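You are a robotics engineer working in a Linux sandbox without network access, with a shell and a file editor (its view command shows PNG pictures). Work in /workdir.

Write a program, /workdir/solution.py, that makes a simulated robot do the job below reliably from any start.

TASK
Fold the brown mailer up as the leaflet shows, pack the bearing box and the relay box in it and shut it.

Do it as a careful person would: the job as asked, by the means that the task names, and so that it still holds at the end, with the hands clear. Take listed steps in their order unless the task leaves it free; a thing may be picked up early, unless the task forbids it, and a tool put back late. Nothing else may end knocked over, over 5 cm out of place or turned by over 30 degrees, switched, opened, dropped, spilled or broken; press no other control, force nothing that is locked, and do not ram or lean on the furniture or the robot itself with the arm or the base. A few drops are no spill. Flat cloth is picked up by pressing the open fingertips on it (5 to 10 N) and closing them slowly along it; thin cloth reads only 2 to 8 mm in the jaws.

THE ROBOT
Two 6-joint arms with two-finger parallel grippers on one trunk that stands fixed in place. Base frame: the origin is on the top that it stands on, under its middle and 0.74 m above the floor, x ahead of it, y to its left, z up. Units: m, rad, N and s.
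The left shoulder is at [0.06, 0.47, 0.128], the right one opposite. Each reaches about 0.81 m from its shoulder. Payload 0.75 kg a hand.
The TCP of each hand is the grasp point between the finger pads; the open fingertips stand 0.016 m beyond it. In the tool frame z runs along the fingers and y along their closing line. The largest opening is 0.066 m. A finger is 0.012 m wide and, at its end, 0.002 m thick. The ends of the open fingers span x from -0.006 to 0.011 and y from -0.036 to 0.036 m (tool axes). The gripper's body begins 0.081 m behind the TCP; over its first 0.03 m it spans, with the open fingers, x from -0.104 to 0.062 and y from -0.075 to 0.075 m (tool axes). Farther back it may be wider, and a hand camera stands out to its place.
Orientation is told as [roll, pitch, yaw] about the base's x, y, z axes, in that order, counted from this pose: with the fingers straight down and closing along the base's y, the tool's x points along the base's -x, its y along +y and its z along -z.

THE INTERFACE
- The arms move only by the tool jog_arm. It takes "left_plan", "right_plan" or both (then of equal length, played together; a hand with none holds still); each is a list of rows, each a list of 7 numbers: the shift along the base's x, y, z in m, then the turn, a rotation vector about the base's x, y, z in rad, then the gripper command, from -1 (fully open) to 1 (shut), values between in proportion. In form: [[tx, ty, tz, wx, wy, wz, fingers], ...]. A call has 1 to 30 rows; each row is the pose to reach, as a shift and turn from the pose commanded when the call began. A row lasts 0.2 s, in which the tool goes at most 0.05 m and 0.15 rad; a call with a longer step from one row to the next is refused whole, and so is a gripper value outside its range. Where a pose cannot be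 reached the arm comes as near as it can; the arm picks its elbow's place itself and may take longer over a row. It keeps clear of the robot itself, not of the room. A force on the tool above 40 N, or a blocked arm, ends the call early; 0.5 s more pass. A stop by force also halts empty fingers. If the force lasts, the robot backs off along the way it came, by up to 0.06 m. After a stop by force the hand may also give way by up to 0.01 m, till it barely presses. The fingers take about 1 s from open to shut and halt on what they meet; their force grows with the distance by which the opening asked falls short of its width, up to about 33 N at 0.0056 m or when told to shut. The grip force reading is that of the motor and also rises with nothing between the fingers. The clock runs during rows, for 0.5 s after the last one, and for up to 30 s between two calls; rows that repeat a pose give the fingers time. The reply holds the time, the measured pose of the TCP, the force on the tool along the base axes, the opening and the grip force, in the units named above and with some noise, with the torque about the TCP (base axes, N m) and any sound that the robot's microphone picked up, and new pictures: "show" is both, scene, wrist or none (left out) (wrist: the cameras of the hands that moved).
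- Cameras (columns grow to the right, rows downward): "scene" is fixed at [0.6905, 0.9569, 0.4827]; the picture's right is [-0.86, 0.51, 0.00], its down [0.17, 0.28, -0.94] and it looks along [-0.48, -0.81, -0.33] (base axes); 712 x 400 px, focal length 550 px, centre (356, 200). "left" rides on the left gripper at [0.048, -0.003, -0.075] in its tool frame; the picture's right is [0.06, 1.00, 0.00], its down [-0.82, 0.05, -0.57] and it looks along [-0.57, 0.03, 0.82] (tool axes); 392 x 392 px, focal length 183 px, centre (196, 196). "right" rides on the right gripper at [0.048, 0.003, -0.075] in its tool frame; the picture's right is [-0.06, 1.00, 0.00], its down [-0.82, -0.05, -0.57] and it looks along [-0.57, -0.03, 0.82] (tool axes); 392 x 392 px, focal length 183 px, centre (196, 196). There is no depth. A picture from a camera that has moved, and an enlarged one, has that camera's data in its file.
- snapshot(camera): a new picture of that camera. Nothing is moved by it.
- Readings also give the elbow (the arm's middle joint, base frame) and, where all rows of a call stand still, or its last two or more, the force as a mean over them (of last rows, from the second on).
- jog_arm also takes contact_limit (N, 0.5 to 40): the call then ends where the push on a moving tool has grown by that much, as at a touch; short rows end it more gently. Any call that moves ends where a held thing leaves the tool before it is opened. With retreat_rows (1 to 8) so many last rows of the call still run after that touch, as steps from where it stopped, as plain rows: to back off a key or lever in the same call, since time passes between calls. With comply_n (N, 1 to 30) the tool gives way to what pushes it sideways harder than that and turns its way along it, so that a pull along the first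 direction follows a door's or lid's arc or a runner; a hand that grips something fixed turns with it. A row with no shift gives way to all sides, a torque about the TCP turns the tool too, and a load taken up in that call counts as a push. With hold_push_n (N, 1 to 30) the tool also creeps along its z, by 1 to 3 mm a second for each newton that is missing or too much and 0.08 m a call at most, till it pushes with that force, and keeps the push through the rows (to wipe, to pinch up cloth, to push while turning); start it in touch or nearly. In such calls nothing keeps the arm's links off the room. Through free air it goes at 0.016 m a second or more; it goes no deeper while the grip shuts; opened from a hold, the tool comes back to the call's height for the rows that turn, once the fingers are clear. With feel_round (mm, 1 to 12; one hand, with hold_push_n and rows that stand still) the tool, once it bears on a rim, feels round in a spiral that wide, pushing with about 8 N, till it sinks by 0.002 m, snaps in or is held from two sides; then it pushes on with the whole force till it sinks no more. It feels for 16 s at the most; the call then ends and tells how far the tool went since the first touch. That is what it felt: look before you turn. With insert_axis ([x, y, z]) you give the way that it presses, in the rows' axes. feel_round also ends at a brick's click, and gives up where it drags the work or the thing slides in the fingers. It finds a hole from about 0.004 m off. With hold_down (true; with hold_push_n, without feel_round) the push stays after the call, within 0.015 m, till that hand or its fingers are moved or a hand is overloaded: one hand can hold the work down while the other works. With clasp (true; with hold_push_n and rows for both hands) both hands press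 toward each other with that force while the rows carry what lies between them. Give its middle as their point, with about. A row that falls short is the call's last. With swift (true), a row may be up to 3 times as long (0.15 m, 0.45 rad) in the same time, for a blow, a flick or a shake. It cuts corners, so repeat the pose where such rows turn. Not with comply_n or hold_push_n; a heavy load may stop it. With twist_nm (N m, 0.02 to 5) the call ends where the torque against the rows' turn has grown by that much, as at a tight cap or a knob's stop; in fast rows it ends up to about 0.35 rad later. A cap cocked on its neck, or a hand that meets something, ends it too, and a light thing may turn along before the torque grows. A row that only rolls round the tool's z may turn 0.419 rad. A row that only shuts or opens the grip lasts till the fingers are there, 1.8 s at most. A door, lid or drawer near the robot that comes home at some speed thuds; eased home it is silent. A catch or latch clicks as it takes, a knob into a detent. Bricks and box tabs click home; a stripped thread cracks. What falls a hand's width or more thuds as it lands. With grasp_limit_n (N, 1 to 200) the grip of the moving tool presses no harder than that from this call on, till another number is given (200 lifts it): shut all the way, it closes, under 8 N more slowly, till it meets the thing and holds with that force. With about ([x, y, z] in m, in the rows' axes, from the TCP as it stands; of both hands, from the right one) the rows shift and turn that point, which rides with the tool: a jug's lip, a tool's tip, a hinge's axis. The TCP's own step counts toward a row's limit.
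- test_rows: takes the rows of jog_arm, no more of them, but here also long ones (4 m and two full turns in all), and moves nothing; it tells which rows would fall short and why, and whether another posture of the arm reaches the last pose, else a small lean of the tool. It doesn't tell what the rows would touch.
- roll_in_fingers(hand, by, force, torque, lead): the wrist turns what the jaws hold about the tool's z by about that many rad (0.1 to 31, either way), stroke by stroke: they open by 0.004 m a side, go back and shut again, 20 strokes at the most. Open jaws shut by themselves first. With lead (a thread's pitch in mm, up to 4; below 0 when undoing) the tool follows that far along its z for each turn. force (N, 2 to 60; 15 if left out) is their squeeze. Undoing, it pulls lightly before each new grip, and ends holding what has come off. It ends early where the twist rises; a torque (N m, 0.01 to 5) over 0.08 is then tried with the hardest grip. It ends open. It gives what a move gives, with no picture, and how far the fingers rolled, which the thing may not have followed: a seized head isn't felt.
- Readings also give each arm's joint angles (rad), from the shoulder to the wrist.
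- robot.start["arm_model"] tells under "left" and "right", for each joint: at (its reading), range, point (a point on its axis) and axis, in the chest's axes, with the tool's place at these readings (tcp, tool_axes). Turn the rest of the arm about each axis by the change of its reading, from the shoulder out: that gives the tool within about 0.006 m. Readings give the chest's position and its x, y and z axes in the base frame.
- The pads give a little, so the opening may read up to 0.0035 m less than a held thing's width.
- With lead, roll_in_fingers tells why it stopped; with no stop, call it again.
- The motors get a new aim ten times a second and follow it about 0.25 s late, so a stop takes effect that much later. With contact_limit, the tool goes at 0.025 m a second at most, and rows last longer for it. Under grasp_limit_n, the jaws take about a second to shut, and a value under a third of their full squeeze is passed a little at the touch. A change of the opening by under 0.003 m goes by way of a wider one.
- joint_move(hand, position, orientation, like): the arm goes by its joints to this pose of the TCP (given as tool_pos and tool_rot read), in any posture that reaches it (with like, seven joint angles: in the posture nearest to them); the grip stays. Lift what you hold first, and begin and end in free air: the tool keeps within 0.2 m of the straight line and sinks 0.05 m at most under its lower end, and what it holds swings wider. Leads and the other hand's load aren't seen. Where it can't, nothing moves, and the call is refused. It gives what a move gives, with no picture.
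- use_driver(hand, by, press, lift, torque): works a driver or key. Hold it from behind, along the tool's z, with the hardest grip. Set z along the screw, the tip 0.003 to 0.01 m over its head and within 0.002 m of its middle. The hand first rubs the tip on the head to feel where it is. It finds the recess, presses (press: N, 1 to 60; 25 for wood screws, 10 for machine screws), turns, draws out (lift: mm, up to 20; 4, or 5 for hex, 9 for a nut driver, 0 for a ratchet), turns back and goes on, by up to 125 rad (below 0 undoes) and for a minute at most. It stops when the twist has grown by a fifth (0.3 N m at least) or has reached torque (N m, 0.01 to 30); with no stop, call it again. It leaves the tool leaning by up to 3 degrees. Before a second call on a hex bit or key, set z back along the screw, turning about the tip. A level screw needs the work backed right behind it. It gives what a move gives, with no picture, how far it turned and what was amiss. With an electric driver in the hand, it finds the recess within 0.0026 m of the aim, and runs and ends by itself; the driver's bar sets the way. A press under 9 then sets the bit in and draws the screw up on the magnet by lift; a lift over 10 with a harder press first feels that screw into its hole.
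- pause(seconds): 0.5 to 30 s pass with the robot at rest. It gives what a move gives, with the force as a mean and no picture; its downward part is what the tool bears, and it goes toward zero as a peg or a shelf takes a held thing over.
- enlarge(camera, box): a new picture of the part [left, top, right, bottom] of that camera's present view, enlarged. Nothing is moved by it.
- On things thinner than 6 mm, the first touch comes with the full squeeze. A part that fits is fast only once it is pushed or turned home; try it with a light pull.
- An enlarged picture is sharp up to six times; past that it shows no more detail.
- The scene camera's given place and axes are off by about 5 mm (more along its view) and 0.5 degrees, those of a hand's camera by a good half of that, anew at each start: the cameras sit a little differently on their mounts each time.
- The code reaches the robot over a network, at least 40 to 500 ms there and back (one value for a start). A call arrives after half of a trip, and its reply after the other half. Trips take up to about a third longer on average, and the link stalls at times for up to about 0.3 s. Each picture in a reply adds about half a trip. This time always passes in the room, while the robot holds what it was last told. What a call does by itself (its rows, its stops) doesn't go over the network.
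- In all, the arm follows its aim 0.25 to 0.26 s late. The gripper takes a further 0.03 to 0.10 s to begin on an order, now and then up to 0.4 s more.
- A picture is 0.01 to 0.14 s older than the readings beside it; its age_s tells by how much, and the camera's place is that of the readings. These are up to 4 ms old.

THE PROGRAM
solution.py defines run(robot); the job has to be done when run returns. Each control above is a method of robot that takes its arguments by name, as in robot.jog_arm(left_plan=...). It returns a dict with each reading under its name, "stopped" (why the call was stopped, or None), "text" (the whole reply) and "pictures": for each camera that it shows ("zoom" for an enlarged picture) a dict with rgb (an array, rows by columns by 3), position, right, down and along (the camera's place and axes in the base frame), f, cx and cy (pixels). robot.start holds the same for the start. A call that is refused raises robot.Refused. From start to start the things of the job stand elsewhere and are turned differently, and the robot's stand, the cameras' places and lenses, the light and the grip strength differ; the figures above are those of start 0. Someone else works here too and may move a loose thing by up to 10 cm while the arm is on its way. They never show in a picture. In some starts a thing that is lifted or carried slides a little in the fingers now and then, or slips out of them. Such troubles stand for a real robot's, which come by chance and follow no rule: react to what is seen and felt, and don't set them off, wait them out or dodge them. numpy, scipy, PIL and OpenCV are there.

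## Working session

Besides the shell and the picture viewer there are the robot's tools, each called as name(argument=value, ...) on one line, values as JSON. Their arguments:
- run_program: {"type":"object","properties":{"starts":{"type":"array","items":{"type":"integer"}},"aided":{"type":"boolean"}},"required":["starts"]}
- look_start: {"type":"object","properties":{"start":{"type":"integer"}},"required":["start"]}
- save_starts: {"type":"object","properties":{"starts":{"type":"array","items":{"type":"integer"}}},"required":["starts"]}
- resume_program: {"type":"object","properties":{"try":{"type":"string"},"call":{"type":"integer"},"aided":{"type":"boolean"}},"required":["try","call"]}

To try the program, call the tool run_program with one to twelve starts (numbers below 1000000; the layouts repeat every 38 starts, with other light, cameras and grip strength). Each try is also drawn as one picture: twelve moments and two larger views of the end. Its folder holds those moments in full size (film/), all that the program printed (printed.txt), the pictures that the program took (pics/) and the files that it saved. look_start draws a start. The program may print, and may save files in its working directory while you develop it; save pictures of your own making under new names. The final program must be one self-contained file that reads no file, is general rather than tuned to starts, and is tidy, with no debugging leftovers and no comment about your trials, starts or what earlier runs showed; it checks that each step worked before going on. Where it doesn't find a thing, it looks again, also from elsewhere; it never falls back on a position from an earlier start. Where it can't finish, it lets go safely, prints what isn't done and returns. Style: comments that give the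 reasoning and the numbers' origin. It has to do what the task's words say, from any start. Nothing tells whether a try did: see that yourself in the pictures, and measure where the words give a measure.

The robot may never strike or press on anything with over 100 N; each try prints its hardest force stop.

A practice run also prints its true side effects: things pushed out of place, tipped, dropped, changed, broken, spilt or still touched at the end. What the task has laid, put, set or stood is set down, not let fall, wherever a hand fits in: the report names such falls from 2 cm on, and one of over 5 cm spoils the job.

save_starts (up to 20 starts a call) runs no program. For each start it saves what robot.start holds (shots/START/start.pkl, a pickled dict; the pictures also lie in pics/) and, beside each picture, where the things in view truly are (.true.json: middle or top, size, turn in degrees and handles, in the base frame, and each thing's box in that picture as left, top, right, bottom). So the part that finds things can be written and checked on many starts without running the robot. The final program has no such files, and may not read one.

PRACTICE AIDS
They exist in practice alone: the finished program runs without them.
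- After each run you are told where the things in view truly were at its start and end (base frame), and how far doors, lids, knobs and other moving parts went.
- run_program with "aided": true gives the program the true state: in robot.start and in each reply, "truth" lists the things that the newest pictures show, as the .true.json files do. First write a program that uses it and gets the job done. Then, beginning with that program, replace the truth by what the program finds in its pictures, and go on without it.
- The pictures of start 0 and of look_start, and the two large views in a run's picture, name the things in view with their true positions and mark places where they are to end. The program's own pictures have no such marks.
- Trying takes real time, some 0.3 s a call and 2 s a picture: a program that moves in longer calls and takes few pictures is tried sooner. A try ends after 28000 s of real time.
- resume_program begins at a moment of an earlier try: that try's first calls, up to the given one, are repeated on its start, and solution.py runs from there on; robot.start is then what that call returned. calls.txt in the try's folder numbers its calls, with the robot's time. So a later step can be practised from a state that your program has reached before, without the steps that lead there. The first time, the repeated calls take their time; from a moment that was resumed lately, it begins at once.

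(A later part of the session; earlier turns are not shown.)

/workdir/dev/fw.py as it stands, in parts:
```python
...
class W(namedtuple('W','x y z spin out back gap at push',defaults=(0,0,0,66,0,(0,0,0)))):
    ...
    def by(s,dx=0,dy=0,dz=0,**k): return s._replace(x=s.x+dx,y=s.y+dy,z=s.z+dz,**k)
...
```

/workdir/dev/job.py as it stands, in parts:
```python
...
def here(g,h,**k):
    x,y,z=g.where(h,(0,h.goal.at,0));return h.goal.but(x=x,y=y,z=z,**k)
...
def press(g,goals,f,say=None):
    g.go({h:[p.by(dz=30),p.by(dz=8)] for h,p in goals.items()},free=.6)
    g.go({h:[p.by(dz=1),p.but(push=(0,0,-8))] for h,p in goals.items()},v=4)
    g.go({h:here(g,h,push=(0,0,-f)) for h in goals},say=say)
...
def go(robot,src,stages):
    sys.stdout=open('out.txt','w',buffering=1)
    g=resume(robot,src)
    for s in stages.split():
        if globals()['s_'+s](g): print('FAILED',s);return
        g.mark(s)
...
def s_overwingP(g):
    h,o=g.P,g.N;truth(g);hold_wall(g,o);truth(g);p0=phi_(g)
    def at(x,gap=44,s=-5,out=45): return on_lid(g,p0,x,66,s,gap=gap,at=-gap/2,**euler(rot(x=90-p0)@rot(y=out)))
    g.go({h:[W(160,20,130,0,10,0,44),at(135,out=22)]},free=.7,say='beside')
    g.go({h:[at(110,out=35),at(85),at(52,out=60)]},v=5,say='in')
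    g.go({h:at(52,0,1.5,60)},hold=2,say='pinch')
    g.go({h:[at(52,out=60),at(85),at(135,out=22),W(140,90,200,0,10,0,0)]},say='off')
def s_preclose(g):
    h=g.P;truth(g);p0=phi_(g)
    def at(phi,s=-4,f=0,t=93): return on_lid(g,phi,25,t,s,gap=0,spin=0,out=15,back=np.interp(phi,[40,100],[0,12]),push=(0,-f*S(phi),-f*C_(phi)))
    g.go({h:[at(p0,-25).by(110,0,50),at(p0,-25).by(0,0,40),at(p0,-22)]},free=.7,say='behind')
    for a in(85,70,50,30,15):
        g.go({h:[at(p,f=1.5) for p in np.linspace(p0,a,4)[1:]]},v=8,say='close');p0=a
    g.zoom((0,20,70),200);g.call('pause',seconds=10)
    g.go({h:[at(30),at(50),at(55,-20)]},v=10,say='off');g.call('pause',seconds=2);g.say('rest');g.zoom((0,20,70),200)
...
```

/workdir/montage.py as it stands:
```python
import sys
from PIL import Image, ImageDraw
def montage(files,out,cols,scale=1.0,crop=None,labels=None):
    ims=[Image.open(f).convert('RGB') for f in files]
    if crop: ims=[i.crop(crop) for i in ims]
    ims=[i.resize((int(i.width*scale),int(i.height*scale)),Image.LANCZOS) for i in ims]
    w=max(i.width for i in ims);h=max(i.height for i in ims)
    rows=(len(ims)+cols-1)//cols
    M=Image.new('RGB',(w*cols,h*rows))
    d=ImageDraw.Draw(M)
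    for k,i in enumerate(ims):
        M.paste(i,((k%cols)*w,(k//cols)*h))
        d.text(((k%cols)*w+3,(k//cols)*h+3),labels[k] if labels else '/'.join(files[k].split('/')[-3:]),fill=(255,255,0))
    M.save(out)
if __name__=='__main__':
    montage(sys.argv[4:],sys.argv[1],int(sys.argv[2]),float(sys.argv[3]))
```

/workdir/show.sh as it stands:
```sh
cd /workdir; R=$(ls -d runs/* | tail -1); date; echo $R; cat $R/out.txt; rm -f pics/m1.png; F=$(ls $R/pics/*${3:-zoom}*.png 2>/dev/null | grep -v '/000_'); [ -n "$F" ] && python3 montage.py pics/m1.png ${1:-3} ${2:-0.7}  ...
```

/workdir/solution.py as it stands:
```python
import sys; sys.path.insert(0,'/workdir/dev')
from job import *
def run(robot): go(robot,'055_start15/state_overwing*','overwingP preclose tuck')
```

resume_program(try="055_start15", call=249, aided=true)

```text
start 15: the program crashed; ended at 604 s after 26 calls; force stops 0; side effects: spares mailer lid is still touched; spares mailer flap is still touched; spares mailer left roll is still touched; spares mailer left dust is still touched; picture: runs/056_start15/film.png
truly, at the start (base frame, m): brown mailer middle [0.168, -0.023, 0.002], turned 90.0 degrees; bearing box middle [0.031, -0.185, 0.008], turned 96.0 degrees; brown mailer inside top [0.164, -0.023, 0.003], turned 90.0 degrees; relay box middle [0.049, 0.185, 0.009], turned -166.0 degrees; brown mailer right front ear middle [0.25, 0.09, 0.002], turned to -0.0 degrees (shut 90.0, open 0.0); brown mailer front wall middle [0.251, -0.023, 0.002], turned to 0.0 degrees (shut 90.0, open 0.0); brown mailer left front ear middle [0.249, -0.137, 0.002], turned to -0.0 degrees (shut 90.0, open 0.0); brown mailer right outer wall middle [0.168, 0.1, 0.002], turned to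 -0.0 degrees (shut 90.0, open 0.0); brown mailer right wall top middle [0.168, 0.133, 0.002], turned to 0.0 degrees (shut 90.0, open 0.0); brown mailer left inner wall middle [0.167, -0.211, 0.002], turned to 0.0 degrees (shut 90.0, open 0.0); brown mailer right inner wall middle [0.168, 0.165, 0.002], turned to 0.0 degrees (shut 90.0, open 0.0); brown mailer left wall top middle [0.167, -0.179, 0.002], turned to 0.0 degrees (shut 90.0, open 0.0); brown mailer left outer wall middle [0.167, -0.146, 0.002], turned to -0.0 degrees (shut 90.0, open 0.0); brown mailer right back ear middle [0.086, 0.091, 0.002], turned to 0.0 degrees (shut 90.0, open 0.0); brown mailer back wall middle [0.084, -0.023, 0.002], turned to -0.0 degrees (shut 90.0, open 0.0); brown mailer left back ear middle [0.085, -0.137, 0.002], turned to 0.0 degrees (shut 90.0, open 0.0)
truly, at the end (base frame, m): brown mailer middle [0.281, 0.022, 0.002], turned 65.0 degrees; bearing box middle [0.017, -0.183, 0.008], turned 98.0 degrees; brown mailer inside top [0.278, 0.023, 0.003], turned 65.0 degrees; relay box middle [0.298, 0.048, 0.012], turned 154.0 degrees; brown mailer left wall top middle [0.243, -0.06, 0.061], turned to 82.2 degrees (shut 90.0, open 0.0); brown mailer tuck flap middle [0.3, 0.013, 0.131], turned to 104.4 degrees (shut 90.0, open 0.0); brown mailer left lid wing middle [0.243, -0.037, 0.096], turned to 126.0 degrees (shut 90.0, open 0.0); brown mailer left inner wall middle [0.245, -0.057, 0.032], turned to 97.0 degrees (shut 90.0, open 0.0); brown mailer left outer wall middle [0.242, -0.063, 0.031], turned to 89.5 degrees (shut 90.0, open 0.0); brown mailer left front ear middle [0.272, -0.073, 0.03], turned to 89.4 degrees (shut 90.0, open 0.0); brown mailer lid middle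 [0.259, 0.032, 0.105], turned to 30.5 degrees (shut 90.0, open 0.0); brown mailer right lid wing middle [0.31, 0.099, 0.094], turned to 89.9 degrees (shut 90.0, open 0.0); brown mailer right wall top middle [0.32, 0.103, 0.061], turned to 86.9 degrees (shut 90.0, open 0.0); brown mailer front wall middle [0.331, -0.002, 0.031], turned to 88.1 degrees (shut 90.0, open 0.0); brown mailer back wall middle [0.233, 0.044, 0.031], turned to 91.3 degrees (shut 90.0, open 0.0); brown mailer right inner wall middle [0.318, 0.1, 0.032], turned to 92.3 degrees (shut 90.0, open 0.0)
truly, parts that move: brown mailer right front ear turns from 90 (shut) to 0 (open) degrees: -0 at the start, -0 to 89.5 on the way, 89.4 at the end; brown mailer front wall turns from 90 (shut) to 0 (open) degrees: 0 at the start, 0 to 88.1 on the way, 88.1 at the end; brown mailer left front ear turns from 90 (shut) to 0 (open) degrees: -0 at the start, -0 to 89.5 on the way, 89.4 at the end; brown mailer right outer wall turns from 90 (shut) to 0 (open) degrees: -0 at the start, -0 to 89.9 on the way, 89.5 at the end; brown mailer right wall top turns from 90 (shut) to 0 (open) degrees: 0 at the start, 0 to 87.3 on the way, 86.9 at the end; brown mailer left inner wall turns from 90 (shut) to 0 (open) degrees: 0 at the start, 0 to 97.2 on the way, 97 at the end; brown mailer right inner wall turns from 90 (shut) to 0 (open) degrees: 0 at the start, 0 to 92.3 on the way, 92.3 at the end; brown mailer left wall top turns from 90 (shut) to 0 (open) degrees: 0 at the start, 0 to 82.2 on the way, 82.2 at the end
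Traceback (most recent call last):
  File "solution.py", line 3, in run
    def run(robot): go(robot,'055_start15/state_overwing*','overwingP preclose tuck')
                    ~~^^^^^^^^^^^^^^^^^^^^^^^^^^^^^^^^^^^^^^^^^^^^^^^^^^^^^^^^^^^^^^^
  File "/workdir/dev/job.py", line 59, in go
    if globals()['s_'+s](g): print('FAILED',s);return
       ~~~~~~~~~~~~~~~~~^^^
  File "/workdir/dev/job.py", line 388, in s_tuck
    for f in(75,95,112): g.go({h:at(np.interp(f,[f0,112],[p0,36]),f)},v=4,w=.08,hold=1,say='fold')
                         ~~~~^^^^^^^^^^^^^^^^^^^^^^^^^^^^^^^^^^^^^^^^^^^^^^^^^^^^^^^^^^^^^^^^^^^^^
  File "/workdir/dev/fw.py", line 169, in go2
    C=command(h,T,wr);rows.append([*(C[:3,3]-h.cmd[:3,3]),*logR(C[:3,:3]@h.cmd[:3,:3].T),float(np.clip(1-g/33,-1,1))])
  File "/workdir/dev/fw.py", line 150, in command
    if (q<s.ch.range[:,0]+.03).any() or (q>s.ch.range[:,1]-.03).any(): raise RuntimeError('limit %s %s'%(s.k,q.round(2).tolist()))
                                                                       ^^^^^^^^^^^^^^^^^^^^^^^^^^^^^^^^^^^^^^^^^^^^^^^^^^^^^^^^^^^
RuntimeError: limit left [0.85, 1.31, -0.15, 0.7, 2.39, -0.61]
```

```bash
cd /workdir && sh show.sh 3 .7 | cut -c1-220
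```

```text
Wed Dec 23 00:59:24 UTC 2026
runs/056_start15
254 hold -[91.5 -6.5 62.9] aim[92 -7 63] F[-1 -5 12] w0 |  | M [0 0] 0 t1
255 beside +[135.   89.1 120.7] aim[135  88 120] F[ 5 -4 -1] w44 |  | M [0 0] 0 t1
256 in +[ 51.8  85.  119.2] aim[ 52  88 120] F[-1 -1  5] w44 | wing+=123 | M [-1  1] 0 t1
257 pinch +[ 52.2  79.8 121.9] aim[ 52  82 123] F[ 9 -6  1] w6 | wing+=172 | M [-1  1] 0 t1
258 off +[141.   88.3 199.2] aim[140  90 200] F[10 -2 -6] w0 | wing+=90 | M [7 3] -4 t0
MARK overwingP 259 565.5
260 behind +[ 24.5 113.4 140.8] aim[ 25 114 139] F[-1  0  4] w0 |  | M [0 0] 0 t0
261 close +[ 26.4  59.  151.5] aim[ 25  57 153] F[-12   6   4] w0 | flap=41 lid=5 | M [ 0 -9] -5 t2
262 close +[ 26.9  39.  150.4] aim[ 25  33 149] F[-8  6  6] w0 | flap=13 lid=12 | M [ -3 -15] -7 t1
263 close +[ 25.8   2.5 132.3] aim[ 25   4 134] F[-3  2  5] w0 | back=85 flap=32 lid=18 | M [-10 -38] -20 t0
264 close +[ 24.7 -12.7 111.4] aim[ 25 -20 110] F[-2  4  8] w0 | back=91 lid=23 wing-=103 | M [-10 -38] -20 t0
265 close +[ 26.4 -32.7  88.1] aim[ 25 -36  88] F[-1  1  8] w0 | flap=35 lid=19 wing-=97 | M [-19 -60] -36 t0
268 off +[ 26.   15.3 145. ] aim[ 25  16 148] F[-1 -1 -8] w0 | flap=38 lid=10 wing-=96 | M [-19 -61] -36 t0
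269 rest |  | M [-19 -61] -36 t0
MARK preclose 271 594.6
273 on +[ 25.2  36.9 151.5] aim[ 25  36 152] F[ 8  8 -1] w45 | lid=11 | M [0 0] 0 t0
274 fold +[ 23.3   7.7 144.5] aim[ 25   4 140] F[ 9 16 -2] w43 | flap=76 lid=28 wing-=113 | M [0 0] -1 t0
275 fold +[ 21.7  -3.9 143.5] aim[ 25 -11 129] F[13 24  5] w41 | flap=104 lid=30 wing-=126 | M [ 0 -5] -4 t0
```

View /workdir/pics/m1.png

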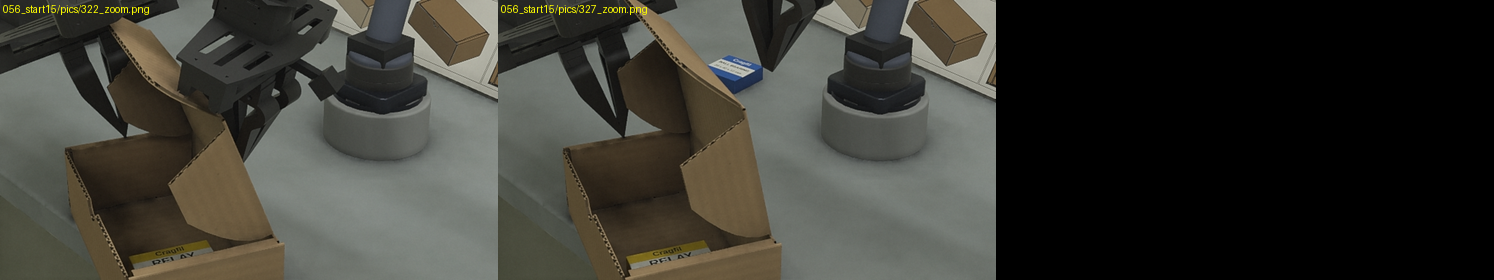

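```bash
cd /workdir && cat >> dev/job.py <<'E'
def hold_wall(g,h,y=-8):
    p=W(89.5,y,63,90,44,0,0);g.go({h:[p.by(30,0,40,out=30)]});press(g,{h:p},12);g.go({h:here(g,h,push=(-4,0,-18))},say='hold')
E
sed -i 's/at(135,out=22),W(140,90,200,0,10,0,0)\]/at(135,out=22),W(150,130,150,0,10,12,0)]/; s/at(p0,-25).by(110,0,50),at(p0,-25).by(0,0,40),at(p0,-22)/at(p0,-30).by(110),at(p0,-26)/' dev/job.py
```

```text
(no output)
```

resume_program(try="055_start15", call=249, aided=true)

```text
start 15: the program crashed; ended at 605 s after 26 calls; force stops 0; side effects: spares mailer lid is still touched; spares mailer flap is still touched; spares mailer left roll is still touched; picture: runs/057_start15/film.png
truly, at the start (base frame, m): brown mailer middle [0.168, -0.023, 0.002], turned 90.0 degrees; bearing box middle [0.031, -0.185, 0.008], turned 96.0 degrees; brown mailer inside top [0.164, -0.023, 0.003], turned 90.0 degrees; relay box middle [0.049, 0.185, 0.009], turned -166.0 degrees; brown mailer right front ear middle [0.25, 0.09, 0.002], turned to -0.0 degrees (shut 90.0, open 0.0); brown mailer front wall middle [0.251, -0.023, 0.002], turned to 0.0 degrees (shut 90.0, open 0.0); brown mailer left front ear middle [0.249, -0.137, 0.002], turned to -0.0 degrees (shut 90.0, open 0.0); brown mailer right outer wall middle [0.168, 0.1, 0.002], turned to -0.0 degrees (shut 90.0, open 0.0); brown mailer right wall top middle [0.168, 0.133, 0.002], turned to 0.0 degrees (shut 90.0, open 0.0); brown mailer left inner wall middle [0.167, -0.211, 0.002], turned to 0.0 degrees (shut 90.0, open 0.0); brown mailer right inner wall middle [0.168, 0.165, 0.002], turned to 0.0 degrees (shut 90.0, open 0.0); brown mailer left wall top middle [0.167, -0.179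, 0.002], turned to 0.0 degrees (shut 90.0, open 0.0); brown mailer left outer wall middle [0.167, -0.146, 0.002], turned to -0.0 degrees (shut 90.0, open 0.0); brown mailer right back ear middle [0.086, 0.091, 0.002], turned to 0.0 degrees (shut 90.0, open 0.0); brown mailer back wall middle [0.084, -0.023, 0.002], turned to -0.0 degrees (shut 90.0, open 0.0); brown mailer left back ear middle [0.085, -0.137, 0.002], turned to 0.0 degrees (shut 90.0, open 0.0)
truly, at the end (base frame, m): brown mailer middle [0.274, 0.036, 0.002], turned 71.0 degrees; bearing box middle [0.017, -0.183, 0.008], turned 98.0 degrees; brown mailer inside top [0.27, 0.038, 0.003], turned 71.0 degrees; relay box middle [0.282, 0.065, 0.012], turned 162.0 degrees; brown mailer left wall top middle [0.245, -0.049, 0.061], turned to 82.3 degrees (shut 90.0, open 0.0); brown mailer tuck flap middle [0.288, 0.031, 0.135], turned to 105.5 degrees (shut 90.0, open 0.0); brown mailer left lid wing middle [0.24, -0.036, 0.097], turned to 95.8 degrees (shut 90.0, open 0.0); brown mailer left outer wall middle [0.244, -0.052, 0.031], turned to 89.6 degrees (shut 90.0, open 0.0); brown mailer left inner wall middle [0.246, -0.045, 0.032], turned to 97.0 degrees (shut 90.0, open 0.0); brown mailer left front ear middle [0.274, -0.059, 0.03], turned to 89.5 degrees (shut 90.0, open 0.0); brown mailer left back ear middle [0.217, -0.039, 0.029], turned to 89.5 degrees (shut 90.0, open 0.0); brown mailer lid middle [0.247, 0.045, 0.107], turned to 26.9 degrees (shut 90.0, open 0.0); brown mailer right lid wing middle [0.293, 0.13, 0.099], turned to 53.4 degrees (shut 90.0, open 0.0); brown mailer right wall top middle [0.303, 0.122, 0.06], turned to 96.1 degrees (shut 90.0, open 0.0); brown mailer front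 wall middle [0.326, 0.019, 0.031], turned to 88.1 degrees (shut 90.0, open 0.0); brown mailer back wall middle [0.223, 0.054, 0.031], turned to 91.3 degrees (shut 90.0, open 0.0)
truly, parts that move: brown mailer right front ear turns from 90 (shut) to 0 (open) degrees: -0 at the start, -0 to 89.4 on the way, 89.4 at the end; brown mailer front wall turns from 90 (shut) to 0 (open) degrees: 0 at the start, 0 to 88.1 on the way, 88.1 at the end; brown mailer left front ear turns from 90 (shut) to 0 (open) degrees: -0 at the start, -0 to 89.5 on the way, 89.5 at the end; brown mailer right outer wall turns from 90 (shut) to 0 (open) degrees: -0 at the start, -0 to 89.5 on the way, 89.5 at the end; brown mailer right wall top turns from 90 (shut) to 0 (open) degrees: 0 at the start, 0 to 96.1 on the way, 96.1 at the end; brown mailer left inner wall turns from 90 (shut) to 0 (open) degrees: 0 at the start, 0 to 97.2 on the way, 97 at the end; brown mailer right inner wall turns from 90 (shut) to 0 (open) degrees: 0 at the start, 0 to 92 on the way, 84.6 at the end; brown mailer left wall top turns from 90 (shut) to 0 (open) degrees: 0 at the start, 0 to 82.3 on the way, 82.3 at the end
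Traceback (most recent call last):
  File "solution.py", line 3, in run
    def run(robot): go(robot,'055_start15/state_overwing*','overwingP preclose tuck')
                    ~~^^^^^^^^^^^^^^^^^^^^^^^^^^^^^^^^^^^^^^^^^^^^^^^^^^^^^^^^^^^^^^^
  File "/workdir/dev/job.py", line 59, in go
    if globals()['s_'+s](g): print('FAILED',s);return
       ~~~~~~~~~~~~~~~~~^^^
  File "/workdir/dev/job.py", line 388, in s_tuck
    for f in(75,95,112): g.go({h:at(np.interp(f,[f0,112],[p0,36]),f)},v=4,w=.08,hold=1,say='fold')
                         ~~~~^^^^^^^^^^^^^^^^^^^^^^^^^^^^^^^^^^^^^^^^^^^^^^^^^^^^^^^^^^^^^^^^^^^^^
  File "/workdir/dev/fw.py", line 169, in go2
    C=command(h,T,wr);rows.append([*(C[:3,3]-h.cmd[:3,3]),*logR(C[:3,:3]@h.cmd[:3,:3].T),float(np.clip(1-g/33,-1,1))])
  File "/workdir/dev/fw.py", line 150, in command
    if (q<s.ch.range[:,0]+.03).any() or (q>s.ch.range[:,1]-.03).any(): raise RuntimeError('limit %s %s'%(s.k,q.round(2).tolist()))
                                                                       ^^^^^^^^^^^^^^^^^^^^^^^^^^^^^^^^^^^^^^^^^^^^^^^^^^^^^^^^^^^
RuntimeError: limit left [0.8, 1.08, 0.45, 0.75, 2.2, -0.67]
```

```bash
cd /workdir && sh show.sh 3 .7 | cut -c1-220
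```

```text
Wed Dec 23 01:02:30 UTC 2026
runs/057_start15
254 hold -[88.1 -8.3 62.4] aim[89 -8 62] F[10  2 27] w0 |  | M [ 1 -1] 0 t0
255 beside +[135.6  88.3 119.5] aim[135  88 120] F[ 7 -5 -2] w44 |  | M [0 0] 0 t0
256 in +[ 51.9  85.9 120.2] aim[ 52  88 120] F[-2 -1  4] w46 | lid=-16 wing+=116 | M [0 1] 0 t0
257 pinch +[ 48.4  78.1 127.9] aim[ 52  82 123] F[ 5 -7  4] w44 | wing+=120 | M [4 7] 4 t0
258 off +[151.1 129.9 150.2] aim[150 130 150] F[ 9 -6 -4] w0 | lid=-9 wing+=61 | M [5 7] 3 t0
MARK overwingP 259 567.2
260 behind +[ 26.  110.1 143.1] aim[ 25 112 142] F[12 -6 -4] w0 |  | M [0 0] 0 t0
261 close +[ 23.8  55.6 149.8] aim[ 25  57 153] F[-15   7   1] w0 | lid=13 | M [0 0] 0 t0
262 close +[ 24.5  33.4 146.8] aim[ 25  33 149] F[-16   5   2] w0 | back=87 lid=18 | M [0 0] 0 t0
263 close +[ 23.9  15.4 140. ] aim[ 25  -1 134] F[-9  8  9] w0 | back=90 inner+=84 lid=26 top+=95 | M [0 0] 0 t0
264 close +[ 23.8 -16.7 112.1] aim[ 25 -25 110] F[-1  4  9] w0 | wing+=57 | M [ -2 -40] -25 t0
265 close +[ 24.8 -22.3  88.7] aim[ 25 -36  88] F[0 4 9] w0 | lid=25 | M [ -8 -55] -35 t0
268 off +[ 23.8  15.8 147.3] aim[ 25  16 148] F[ 0 -1 -6] w0 | lid=9 | M [ -9 -58] -37 t0
269 rest |  | M [ -9 -58] -37 t0
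MARK preclose 271 595.8
273 on +[ 23.5  37.9 153.6] aim[ 25  37 152] F[ 9  7 -2] w44 |  | M [0 0] 0 t0
274 fold +[ 24.2  16.  149.2] aim[ 25  15 146] F[ 9  9 -3] w42 | flap=72 lid=23 | M [0 0] 0 t0
275 fold +[ 21.6   1.5 144.8] aim[ 25  -6 132] F[13 19  5] w41 | flap=105 lid=26 wing+=53 | M [ 1 -7] -4 t0
```

View /workdir/pics/m1.png

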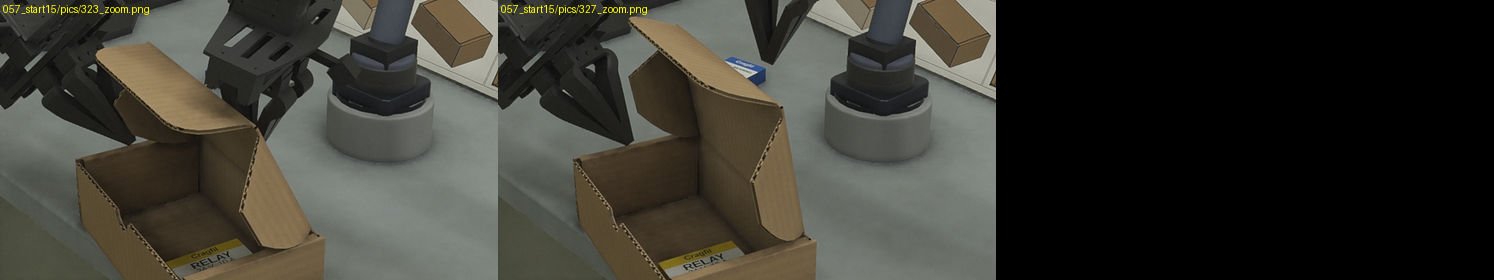

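```bash
cd /workdir && ls && wc -l dev/*.py && cat dev/fw.py && cat mk.sh show.sh
```

```text
dev
mk.sh
montage.py
ortho.py
pics
runs
shots
show.sh
solution.py
start0
   71 dev/blank.py
   22 dev/cal1.py
   22 dev/cal2.py
  185 dev/fw.py
   25 dev/ident.py
   22 dev/ident2.py
   14 dev/ident3.py
   16 dev/ident4.py
  395 dev/job.py
  266 dev/job_old.py
   39 dev/kin.py
   16 dev/lay.py
   11 dev/lay2.py
   12 dev/probe1.py
 1116 total
from blank import *
import pickle,glob,os,time
np.set_printoptions(precision=1,suppress=True,linewidth=200)
TIP=np.array([.0025,0,.016])
def grav(ch,q):
    T,P,A=ch.fk(q,True)
    ms=[(1,.8,(P[1]+P[2])/2+(P[2]-P[1])*.2),(2,.75,(P[2]+P[4])/2),(5,.9,P[4]+T[:3,2]*.09-T[:3,0]*.01)]
    return np.array([sum(np.cross(c-P[i],[0,0,-9.81*m])@A[i] for j,m,c in ms if j>=i) for i in range(6)])
KG=np.array([0,2.8,2.,12,8,0])*1e-3;FR=np.array([3,9,8,4.5,4.7,3.5])*1e-3
class Hand:
    at=(0,0,0)
    def __init__(s,start,k):
        s.k=k;s.ch=Chain(start,k);s.off=np.zeros(6);s.mount=np.eye(4);s.gap=66.;s.side=1
        s.read(start); s.sync()
    def sag(s,q): return KG*grav(s.ch,q)
    def read(s,r):
        s.Tr=read_pose(r,s.k);s.q=s.ch.ik(s.Tr,read_q(r,s.k))
        if abs(s.q-read_q(r,s.k)).max()>.02: s.q=read_q(r,s.k)
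        s.F=np.array(r.get(s.k+'_mean force',r[s.k+'_force']));s.width=r[s.k+'_grip_width']*1e3
    def sync(s):
        s.cmd=s.ch.fk(s.q-.8*s.sag(s.q)); s.aim=s.true();s.qa=s.q.copy();s.lead=np.zeros(6);s.nfree=0
    def true(s): return s.ch.fk(s.q+s.off)
    def command(s,T):
        q=s.ch.ik(T,s.qa+s.off)-s.off; s.lead=np.clip(s.lead+5*(q-s.qa),-FR,FR);s.qa=q
        if (q<s.ch.range[:,0]+.03).any() or (q>s.ch.range[:,1]-.03).any(): raise RuntimeError('limit %s %s'%(s.k,q))
        s.worst=np.minimum(getattr(s,'worst',q),q)
        return s.ch.fk(q+s.lead-s.sag(q))
def ori(side,spin=0,out=0,back=0):
    R=rv(np.radians([-back,0,0]))@rv(np.radians([0,out,0]))@Rz(np.radians(spin))@np.diag([1.,-1,-1])
    return R if side>0 else np.diag([-1.,1,1])@R@np.diag([1.,-1,1])
def blend(A,B,t):
    R=rv(logR(B[:3,:3]@A[:3,:3].T)*t)@A[:3,:3]
    a=A[:3,3]+A[:3,:3]@TIP;b=B[:3,3]+B[:3,:3]@TIP
    return pose(R,a+(b-a)*t-R@TIP)
NAMES={'front wall':'front','back wall':'back','lid':'lid','tuck flap':'flap'}
for a,b in(('right','+'),('left','-')):
    for c,d in(('front ear','fear'),('back ear','bear'),('lid wing','wing'),('outer wall','outer'),('wall top','top'),('inner wall','inner')): NAMES[a+' '+c]=d+b
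class Rig:
    def __init__(s,robot):
        s.robot=robot;st=robot.start;s.n=0;s.r=st
        s.H={k:Hand(st,k) for k in('left','right')};s.scene=dict(st['pictures']['scene']);s.scene.pop('rgb')
        s.ang={};s.things={};s.note(st);s.M=s.Mt.copy();s.Mt0=s.Mt.copy();s.sides()
    def sides(s):
        for h in s.H.values(): h.side=int(np.sign(s.M[:3,0]@(h.ch.pt[0]-s.M[:3,3])))
        s.P,s.N=sorted(s.H.values(),key=lambda h:-h.side)
    def __getstate__(s): return {k:v for k,v in s.__dict__.items() if k not in('robot','r')}
    def note(s,r):
        s.fresh=[]
        for t in r.get('truth',[]):
            n=t['name'].replace('brown mailer ','')
            if n in NAMES: s.ang[NAMES[n]]=t['now'];s.fresh.append(NAMES[n])
            else: s.things[n]=t
            if n=='brown mailer': s.Mt=pose(Rz(np.radians(t['yaw'])),[*t['centre'][:2],0])
    def call(s,name,**kw):
        r=getattr(s.robot,name)(**kw);s.n+=1;s.note(r)
        if 'left_tool_pos' in r:
            s.r=r
            for h in s.H.values(): h.read(r)
        return r
    def mark(s,name):
        r=s.call('pause',seconds=.5)
        pickle.dump(s,open('state_%s_%d.pkl'%(name,s.n),'wb'));print('MARK',name,s.n,r['time_s'])
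    def T(s,h,x,y,z,spin=0,out=0,back=0,gap=None,at=(0,0,0)):
        R=s.M[:3,:3]@ori(h.side,spin,out,back);h.at=at
        p=s.M[:3,:3]@np.array([x*h.side,y,z])*1e-3+s.M[:3,3]
        return pose(R,p-R@(TIP+np.array(at)*[1e-3,1e-3*h.side,1e-3])),gap
    def where(s,h,at=(0,0,0),T=None):
        T=inv(s.M)@(h.true() if T is None else T); return (T[:3,3]+T[:3,:3]@(TIP+np.array(at)*[1e-3,1e-3*h.side,1e-3]))*[1e3*h.side,1e3,1e3]
    def move(s,plans,v=25,w=.13,hold=0,show='none',say=None,free=False,**kw):
        seq={}
        for h,way in plans.items():
            A=h.aim;g=h.gap;L=[]
            for wp in way:
                B,g2=wp if isinstance(wp[0],np.ndarray) else s.T(h,*wp)
                g2=g if g2 is None else g2
                n=int(max(np.linalg.norm(B[:3,3]-A[:3,3])*1e3/v,np.linalg.norm(logR(B[:3,:3]@A[:3,:3].T))/w,abs(g2-g)/14)*.999)+1
                L+=[(blend(A,B,t),g+(g2-g)*t) for t in np.arange(1,n+1)/n];A=B;g=g2
            seq[h]=L
        n=max(map(len,seq.values()))+hold
        for h in seq: seq[h]+=[seq[h][-1]]*(n-len(seq[h]))
        for i in range(0,n,30):
            a={};last={}
            for h,L in seq.items():
                rows=[]
                for T,g in L[i:i+30]:
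                    C=h.command(T);rows.append([*(C[:3,3]-h.cmd[:3,3]),*logR(C[:3,:3]@h.cmd[:3,:3].T),float(np.clip(1-g/33,-1,1))])
                a[h.k+'_plan']=np.round(rows,6).tolist();last[h]=(C,T,g)
            r=s.call('jog_arm',show=show if i+30>=n else 'none',**a,**kw)
            for h in seq: h.cmd,h.aim,h.gap=last[h]
            extra=[l for l in r['text'].split('\n') if (l.split(':')[0] not in r and 'hardest' not in l) or not(l.startswith(('left_','right_','chest','time_s','stops so far','hardest')) or 'joints allow' in l)]
            with open('log.pkl','ab') as f: pickle.dump((s.n,a,{h.k:(h.cmd,h.off) for h in s.H.values()},{k:x for k,x in r.items() if k!='pictures'}),f)
            if r['stopped'] or extra: print('  !!',s.n,extra)
            if r['stopped']:
                for h in s.H.values(): h.sync()
                break
        for h in seq:
            if h.worst[1]<-.3 or h.worst[2]<.5 or h.worst[4]<.25: print('  posture',h.k,np.round(h.worst[[1,2,4]],2).tolist())
            h.worst=h.qa
            if free and not r['stopped'] and not extra:
                h.nfree+=1;h.cmd[:3,3]+=(h.true()[:3,3]-h.aim[:3,3])/min(h.nfree,5)
        if say is not None: s.say(say,list(plans))
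        return r
    def say(s,t,hs=()):
        D=inv(s.Mt0)@s.Mt
        print(s.n,t,*['%s%s aim%s F%s w%.0f'%('+-'[h.side<0],s.where(h,h.at),s.where(h,h.at,T=h.aim).round().astype(int),(s.M[:3,:3].T@h.F*[h.side,1,1]).round().astype(int),h.width) for h in hs],'|',' '.join('%s=%d'%(k,s.ang[k]) for k in sorted(s.fresh) if abs(s.ang[k]-s.__dict__.setdefault('shown',{}).get(k,0))>=1.5 and not s.shown.update({k:s.ang[k]})),'| M',(D[:2,3]*1e3).round().astype(int),'%.0f'%np.degrees(logR(D[:3,:3])[2]),'t%s'%s.things['brown mailer'].get('tilt'))
    def zoom(s,at=(0,30,40),r=190,name=None):
        p=s.scene;C=campose(p);X=s.M[:3,:3]@np.array(at)*1e-3+s.M[:3,3];u,v=project(p,C,X);w=r*1e-3*p['f']/np.linalg.norm(X-C[:3,3])
        z=s.call('enlarge',camera='scene',box=[int(max(0,u-w)),int(max(0,v-w*.56)),int(min(712,u+w)),int(min(400,v+w*.56))])
        return z['pictures']['zoom']
    def calibrate(s):
        obs=[]
        for wp in[(170,0,130,70,5,-10),(130,10,100,40,25,15),(150,0,120,0,0,0),(130,-10,80,-35,20,-20),(150,0,110,-70,15,5)]:
            r=s.move({s.P:[wp],s.N:[wp]},hold=1,show='wrist',free=True)
            for h in s.H.values():
                p=r['pictures'][h.k];C0=campose(p);C,I,U,n,e,X=fitcam(p,s.M,C0);ok=abs(e)<.8
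                obs.append(dict(h=h,q=h.q,F=inv(h.Tr)@C0,I=I[ok],U=U[ok],n=n[ok],p=p))
        X0=np.c_[OP,np.full(len(OP),TH)]*1e-3
        sig=np.array(([.015,.015,.015,.05,.05,.05]+[.002]*3+[.005]*3)*2+[.003,.003,.01])
        def un(y):
            x=y*sig;return {h:(x[12*i:12*i+6],pose(rv(x[12*i+9:12*i+12]),x[12*i+6:12*i+9])) for i,h in enumerate(s.H.values())},s.M@pose(Rz(x[26]),[x[24],x[25],0])
        def fn(y):
            c,M=un(y);X=X0@M[:3,:3].T+M[:3,3]
            return np.concatenate([((project(o['p'],o['h'].ch.fk(o['q']+c[o['h']][0])@o['F']@c[o['h']][1],X[o['I']])-o['U'])*o['n']).sum(1) for o in obs]+[y*2])
        r=least_squares(fn,np.zeros(27));c,s.M=un(r.x)
        for h in c:
            h.off,h.mount=c[h];h.aim=h.true();print(h.k,h.off*1e3,h.mount[:3,3]*1e3)
        print('cal rms %.2f'%r.fun.std(),[len(o['I']) for o in obs])
def resume(robot,path):
    s=pickle.load(open(glob.glob('/workdir/runs/'+path)[0],'rb'));s.robot=robot;s.r=robot.start;s.note(robot.start)
    for h in s.H.values(): h.read(robot.start)
    return s
def retruth(s):
    s.M=s.M@inv(s.Mt0)@s.Mt; s.Mt0=s.Mt.copy()
Rig.retruth=retruth

def S(a): return np.sin(np.radians(a))
def C_(a): return np.cos(np.radians(a))
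def wall(sy,a,x,r,out,gap,dz=0,dy=0,lean=None):
    return (x,sy*(54+r*C_(a))+dy,1.5+r*S(a)+dz,0,out,sy*(90-a) if lean is None else lean,gap)

# ---- second motion layer: goals with force feed-forward
from collections import namedtuple
class W(namedtuple('W','x y z spin out back gap at push',defaults=(0,0,0,66,0,(0,0,0)))):
    def but(s,**k): return s._replace(**k)
    def by(s,dx=0,dy=0,dz=0,**k): return s._replace(x=s.x+dx,y=s.y+dy,z=s.z+dz,**k)
COMP=np.array([20,3.8,4.,16,26,100])*1e-3
Hand.bias=np.zeros(3);Hand.wrench=np.zeros(6);Hand.goal=None
def command(s,T,wr):
    q=s.ch.ik(pose(T[:3,:3],T[:3,3]+s.bias),s.qa+s.off)-s.off; s.lead=np.clip(s.lead+5*(q-s.qa),-FR,FR);s.qa=q
    if (q<s.ch.range[:,0]+.03).any() or (q>s.ch.range[:,1]-.03).any(): raise RuntimeError('limit %s %s'%(s.k,q.round(2).tolist()))
    s.worst=np.minimum(getattr(s,'worst',q),q)
    return s.ch.fk(q+s.lead-s.sag(q)+COMP*(s.ch.jac(q+s.off)[1].T@wr))
def go2(s,plans,v=25,w=.13,hold=0,show='none',say=None,free=0,**kw):
    seq={}
    for h,way in plans.items():
        A=h.aim;g=h.gap;wa=h.wrench;L=[]
        for p in([way] if isinstance(way,W) else way):
            B,_=s.T(h,*p[:7],(0,p.at,0));F=s.M[:3,:3]@(np.array(p.push)*[h.side,1,1]);wb=np.r_[F,np.cross(B[:3,:3]@(TIP+[0,p.at*1e-3*h.side,0]),F)]
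            n=int(max(np.linalg.norm(B[:3,3]-A[:3,3])*1e3/v,np.linalg.norm(logR(B[:3,:3]@A[:3,:3].T))/w,abs(p.gap-g)/14,np.linalg.norm(wb-wa)/8)*.999)+1
            L+=[(blend(A,B,t),g+(p.gap-g)*t,wa+(wb-wa)*t) for t in np.arange(1,n+1)/n];A=B;g=p.gap;wa=wb;h.goal=p
        seq[h]=L
    n=max(map(len,seq.values()))+hold
    for h in seq: seq[h]+=[seq[h][-1]]*(n-len(seq[h]))
    for i in range(0,n,30):
        a={};last={}
        for h,L in seq.items():
            rows=[]
            for T,g,wr in L[i:i+30]:
                C=command(h,T,wr);rows.append([*(C[:3,3]-h.cmd[:3,3]),*logR(C[:3,:3]@h.cmd[:3,:3].T),float(np.clip(1-g/33,-1,1))])
            a[h.k+'_plan']=np.round(rows,6).tolist();last[h]=(C,T,g,wr)
        r=s.call('jog_arm',show=show if i+30>=n else 'none',**a,**kw)
        for h in seq: h.cmd,h.aim,h.gap,h.wrench=last[h]
        extra=[l for l in r['text'].split('\n') if (l.split(':')[0] not in r and 'hardest' not in l) or not(l.startswith(('left_','right_','chest','time_s','stops so far','hardest')) or 'joints allow' in l)]
        with open('log.pkl','ab') as f: pickle.dump((s.n,a,{h.k:(h.cmd,h.off) for h in s.H.values()},{k:x for k,x in r.items() if k!='pictures'}),f)
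        if r['stopped'] or extra: print('  !!',s.n,extra)
        if r['stopped'] or 'out of reach' in r['text']:
            for h in s.H.values(): h.sync();h.wrench=np.zeros(6);h.bias=np.zeros(3)
            break
    for h in seq:
        if h.worst[1]<-.3 or h.worst[2]<.5 or h.worst[4]<.25: print('  posture',h.k,np.round(h.worst[[1,2,4]],2).tolist())
        h.worst=h.qa
        if free and not r['stopped'] and not extra: h.bias=h.bias+free*(h.aim-h.true())[:3,3]
    if say is not None: s.say(say,list(plans))
    return r
Rig.go=go2
cat > /workdir/solution.py <<F
import sys; sys.path.insert(0,'/workdir/dev')
from job import *
def run(robot): go(robot,'$1','$2')
F
cd /workdir; R=$(ls -d runs/* | tail -1); date; echo $R; cat $R/out.txt; rm -f pics/m1.png; F=$(ls $R/pics/*${3:-zoom}*.png 2>/dev/null | grep -v '/000_'); [ -n "$F" ] && python3 montage.py pics/m1.png ${1:-3} ${2:-0.7} $F
```

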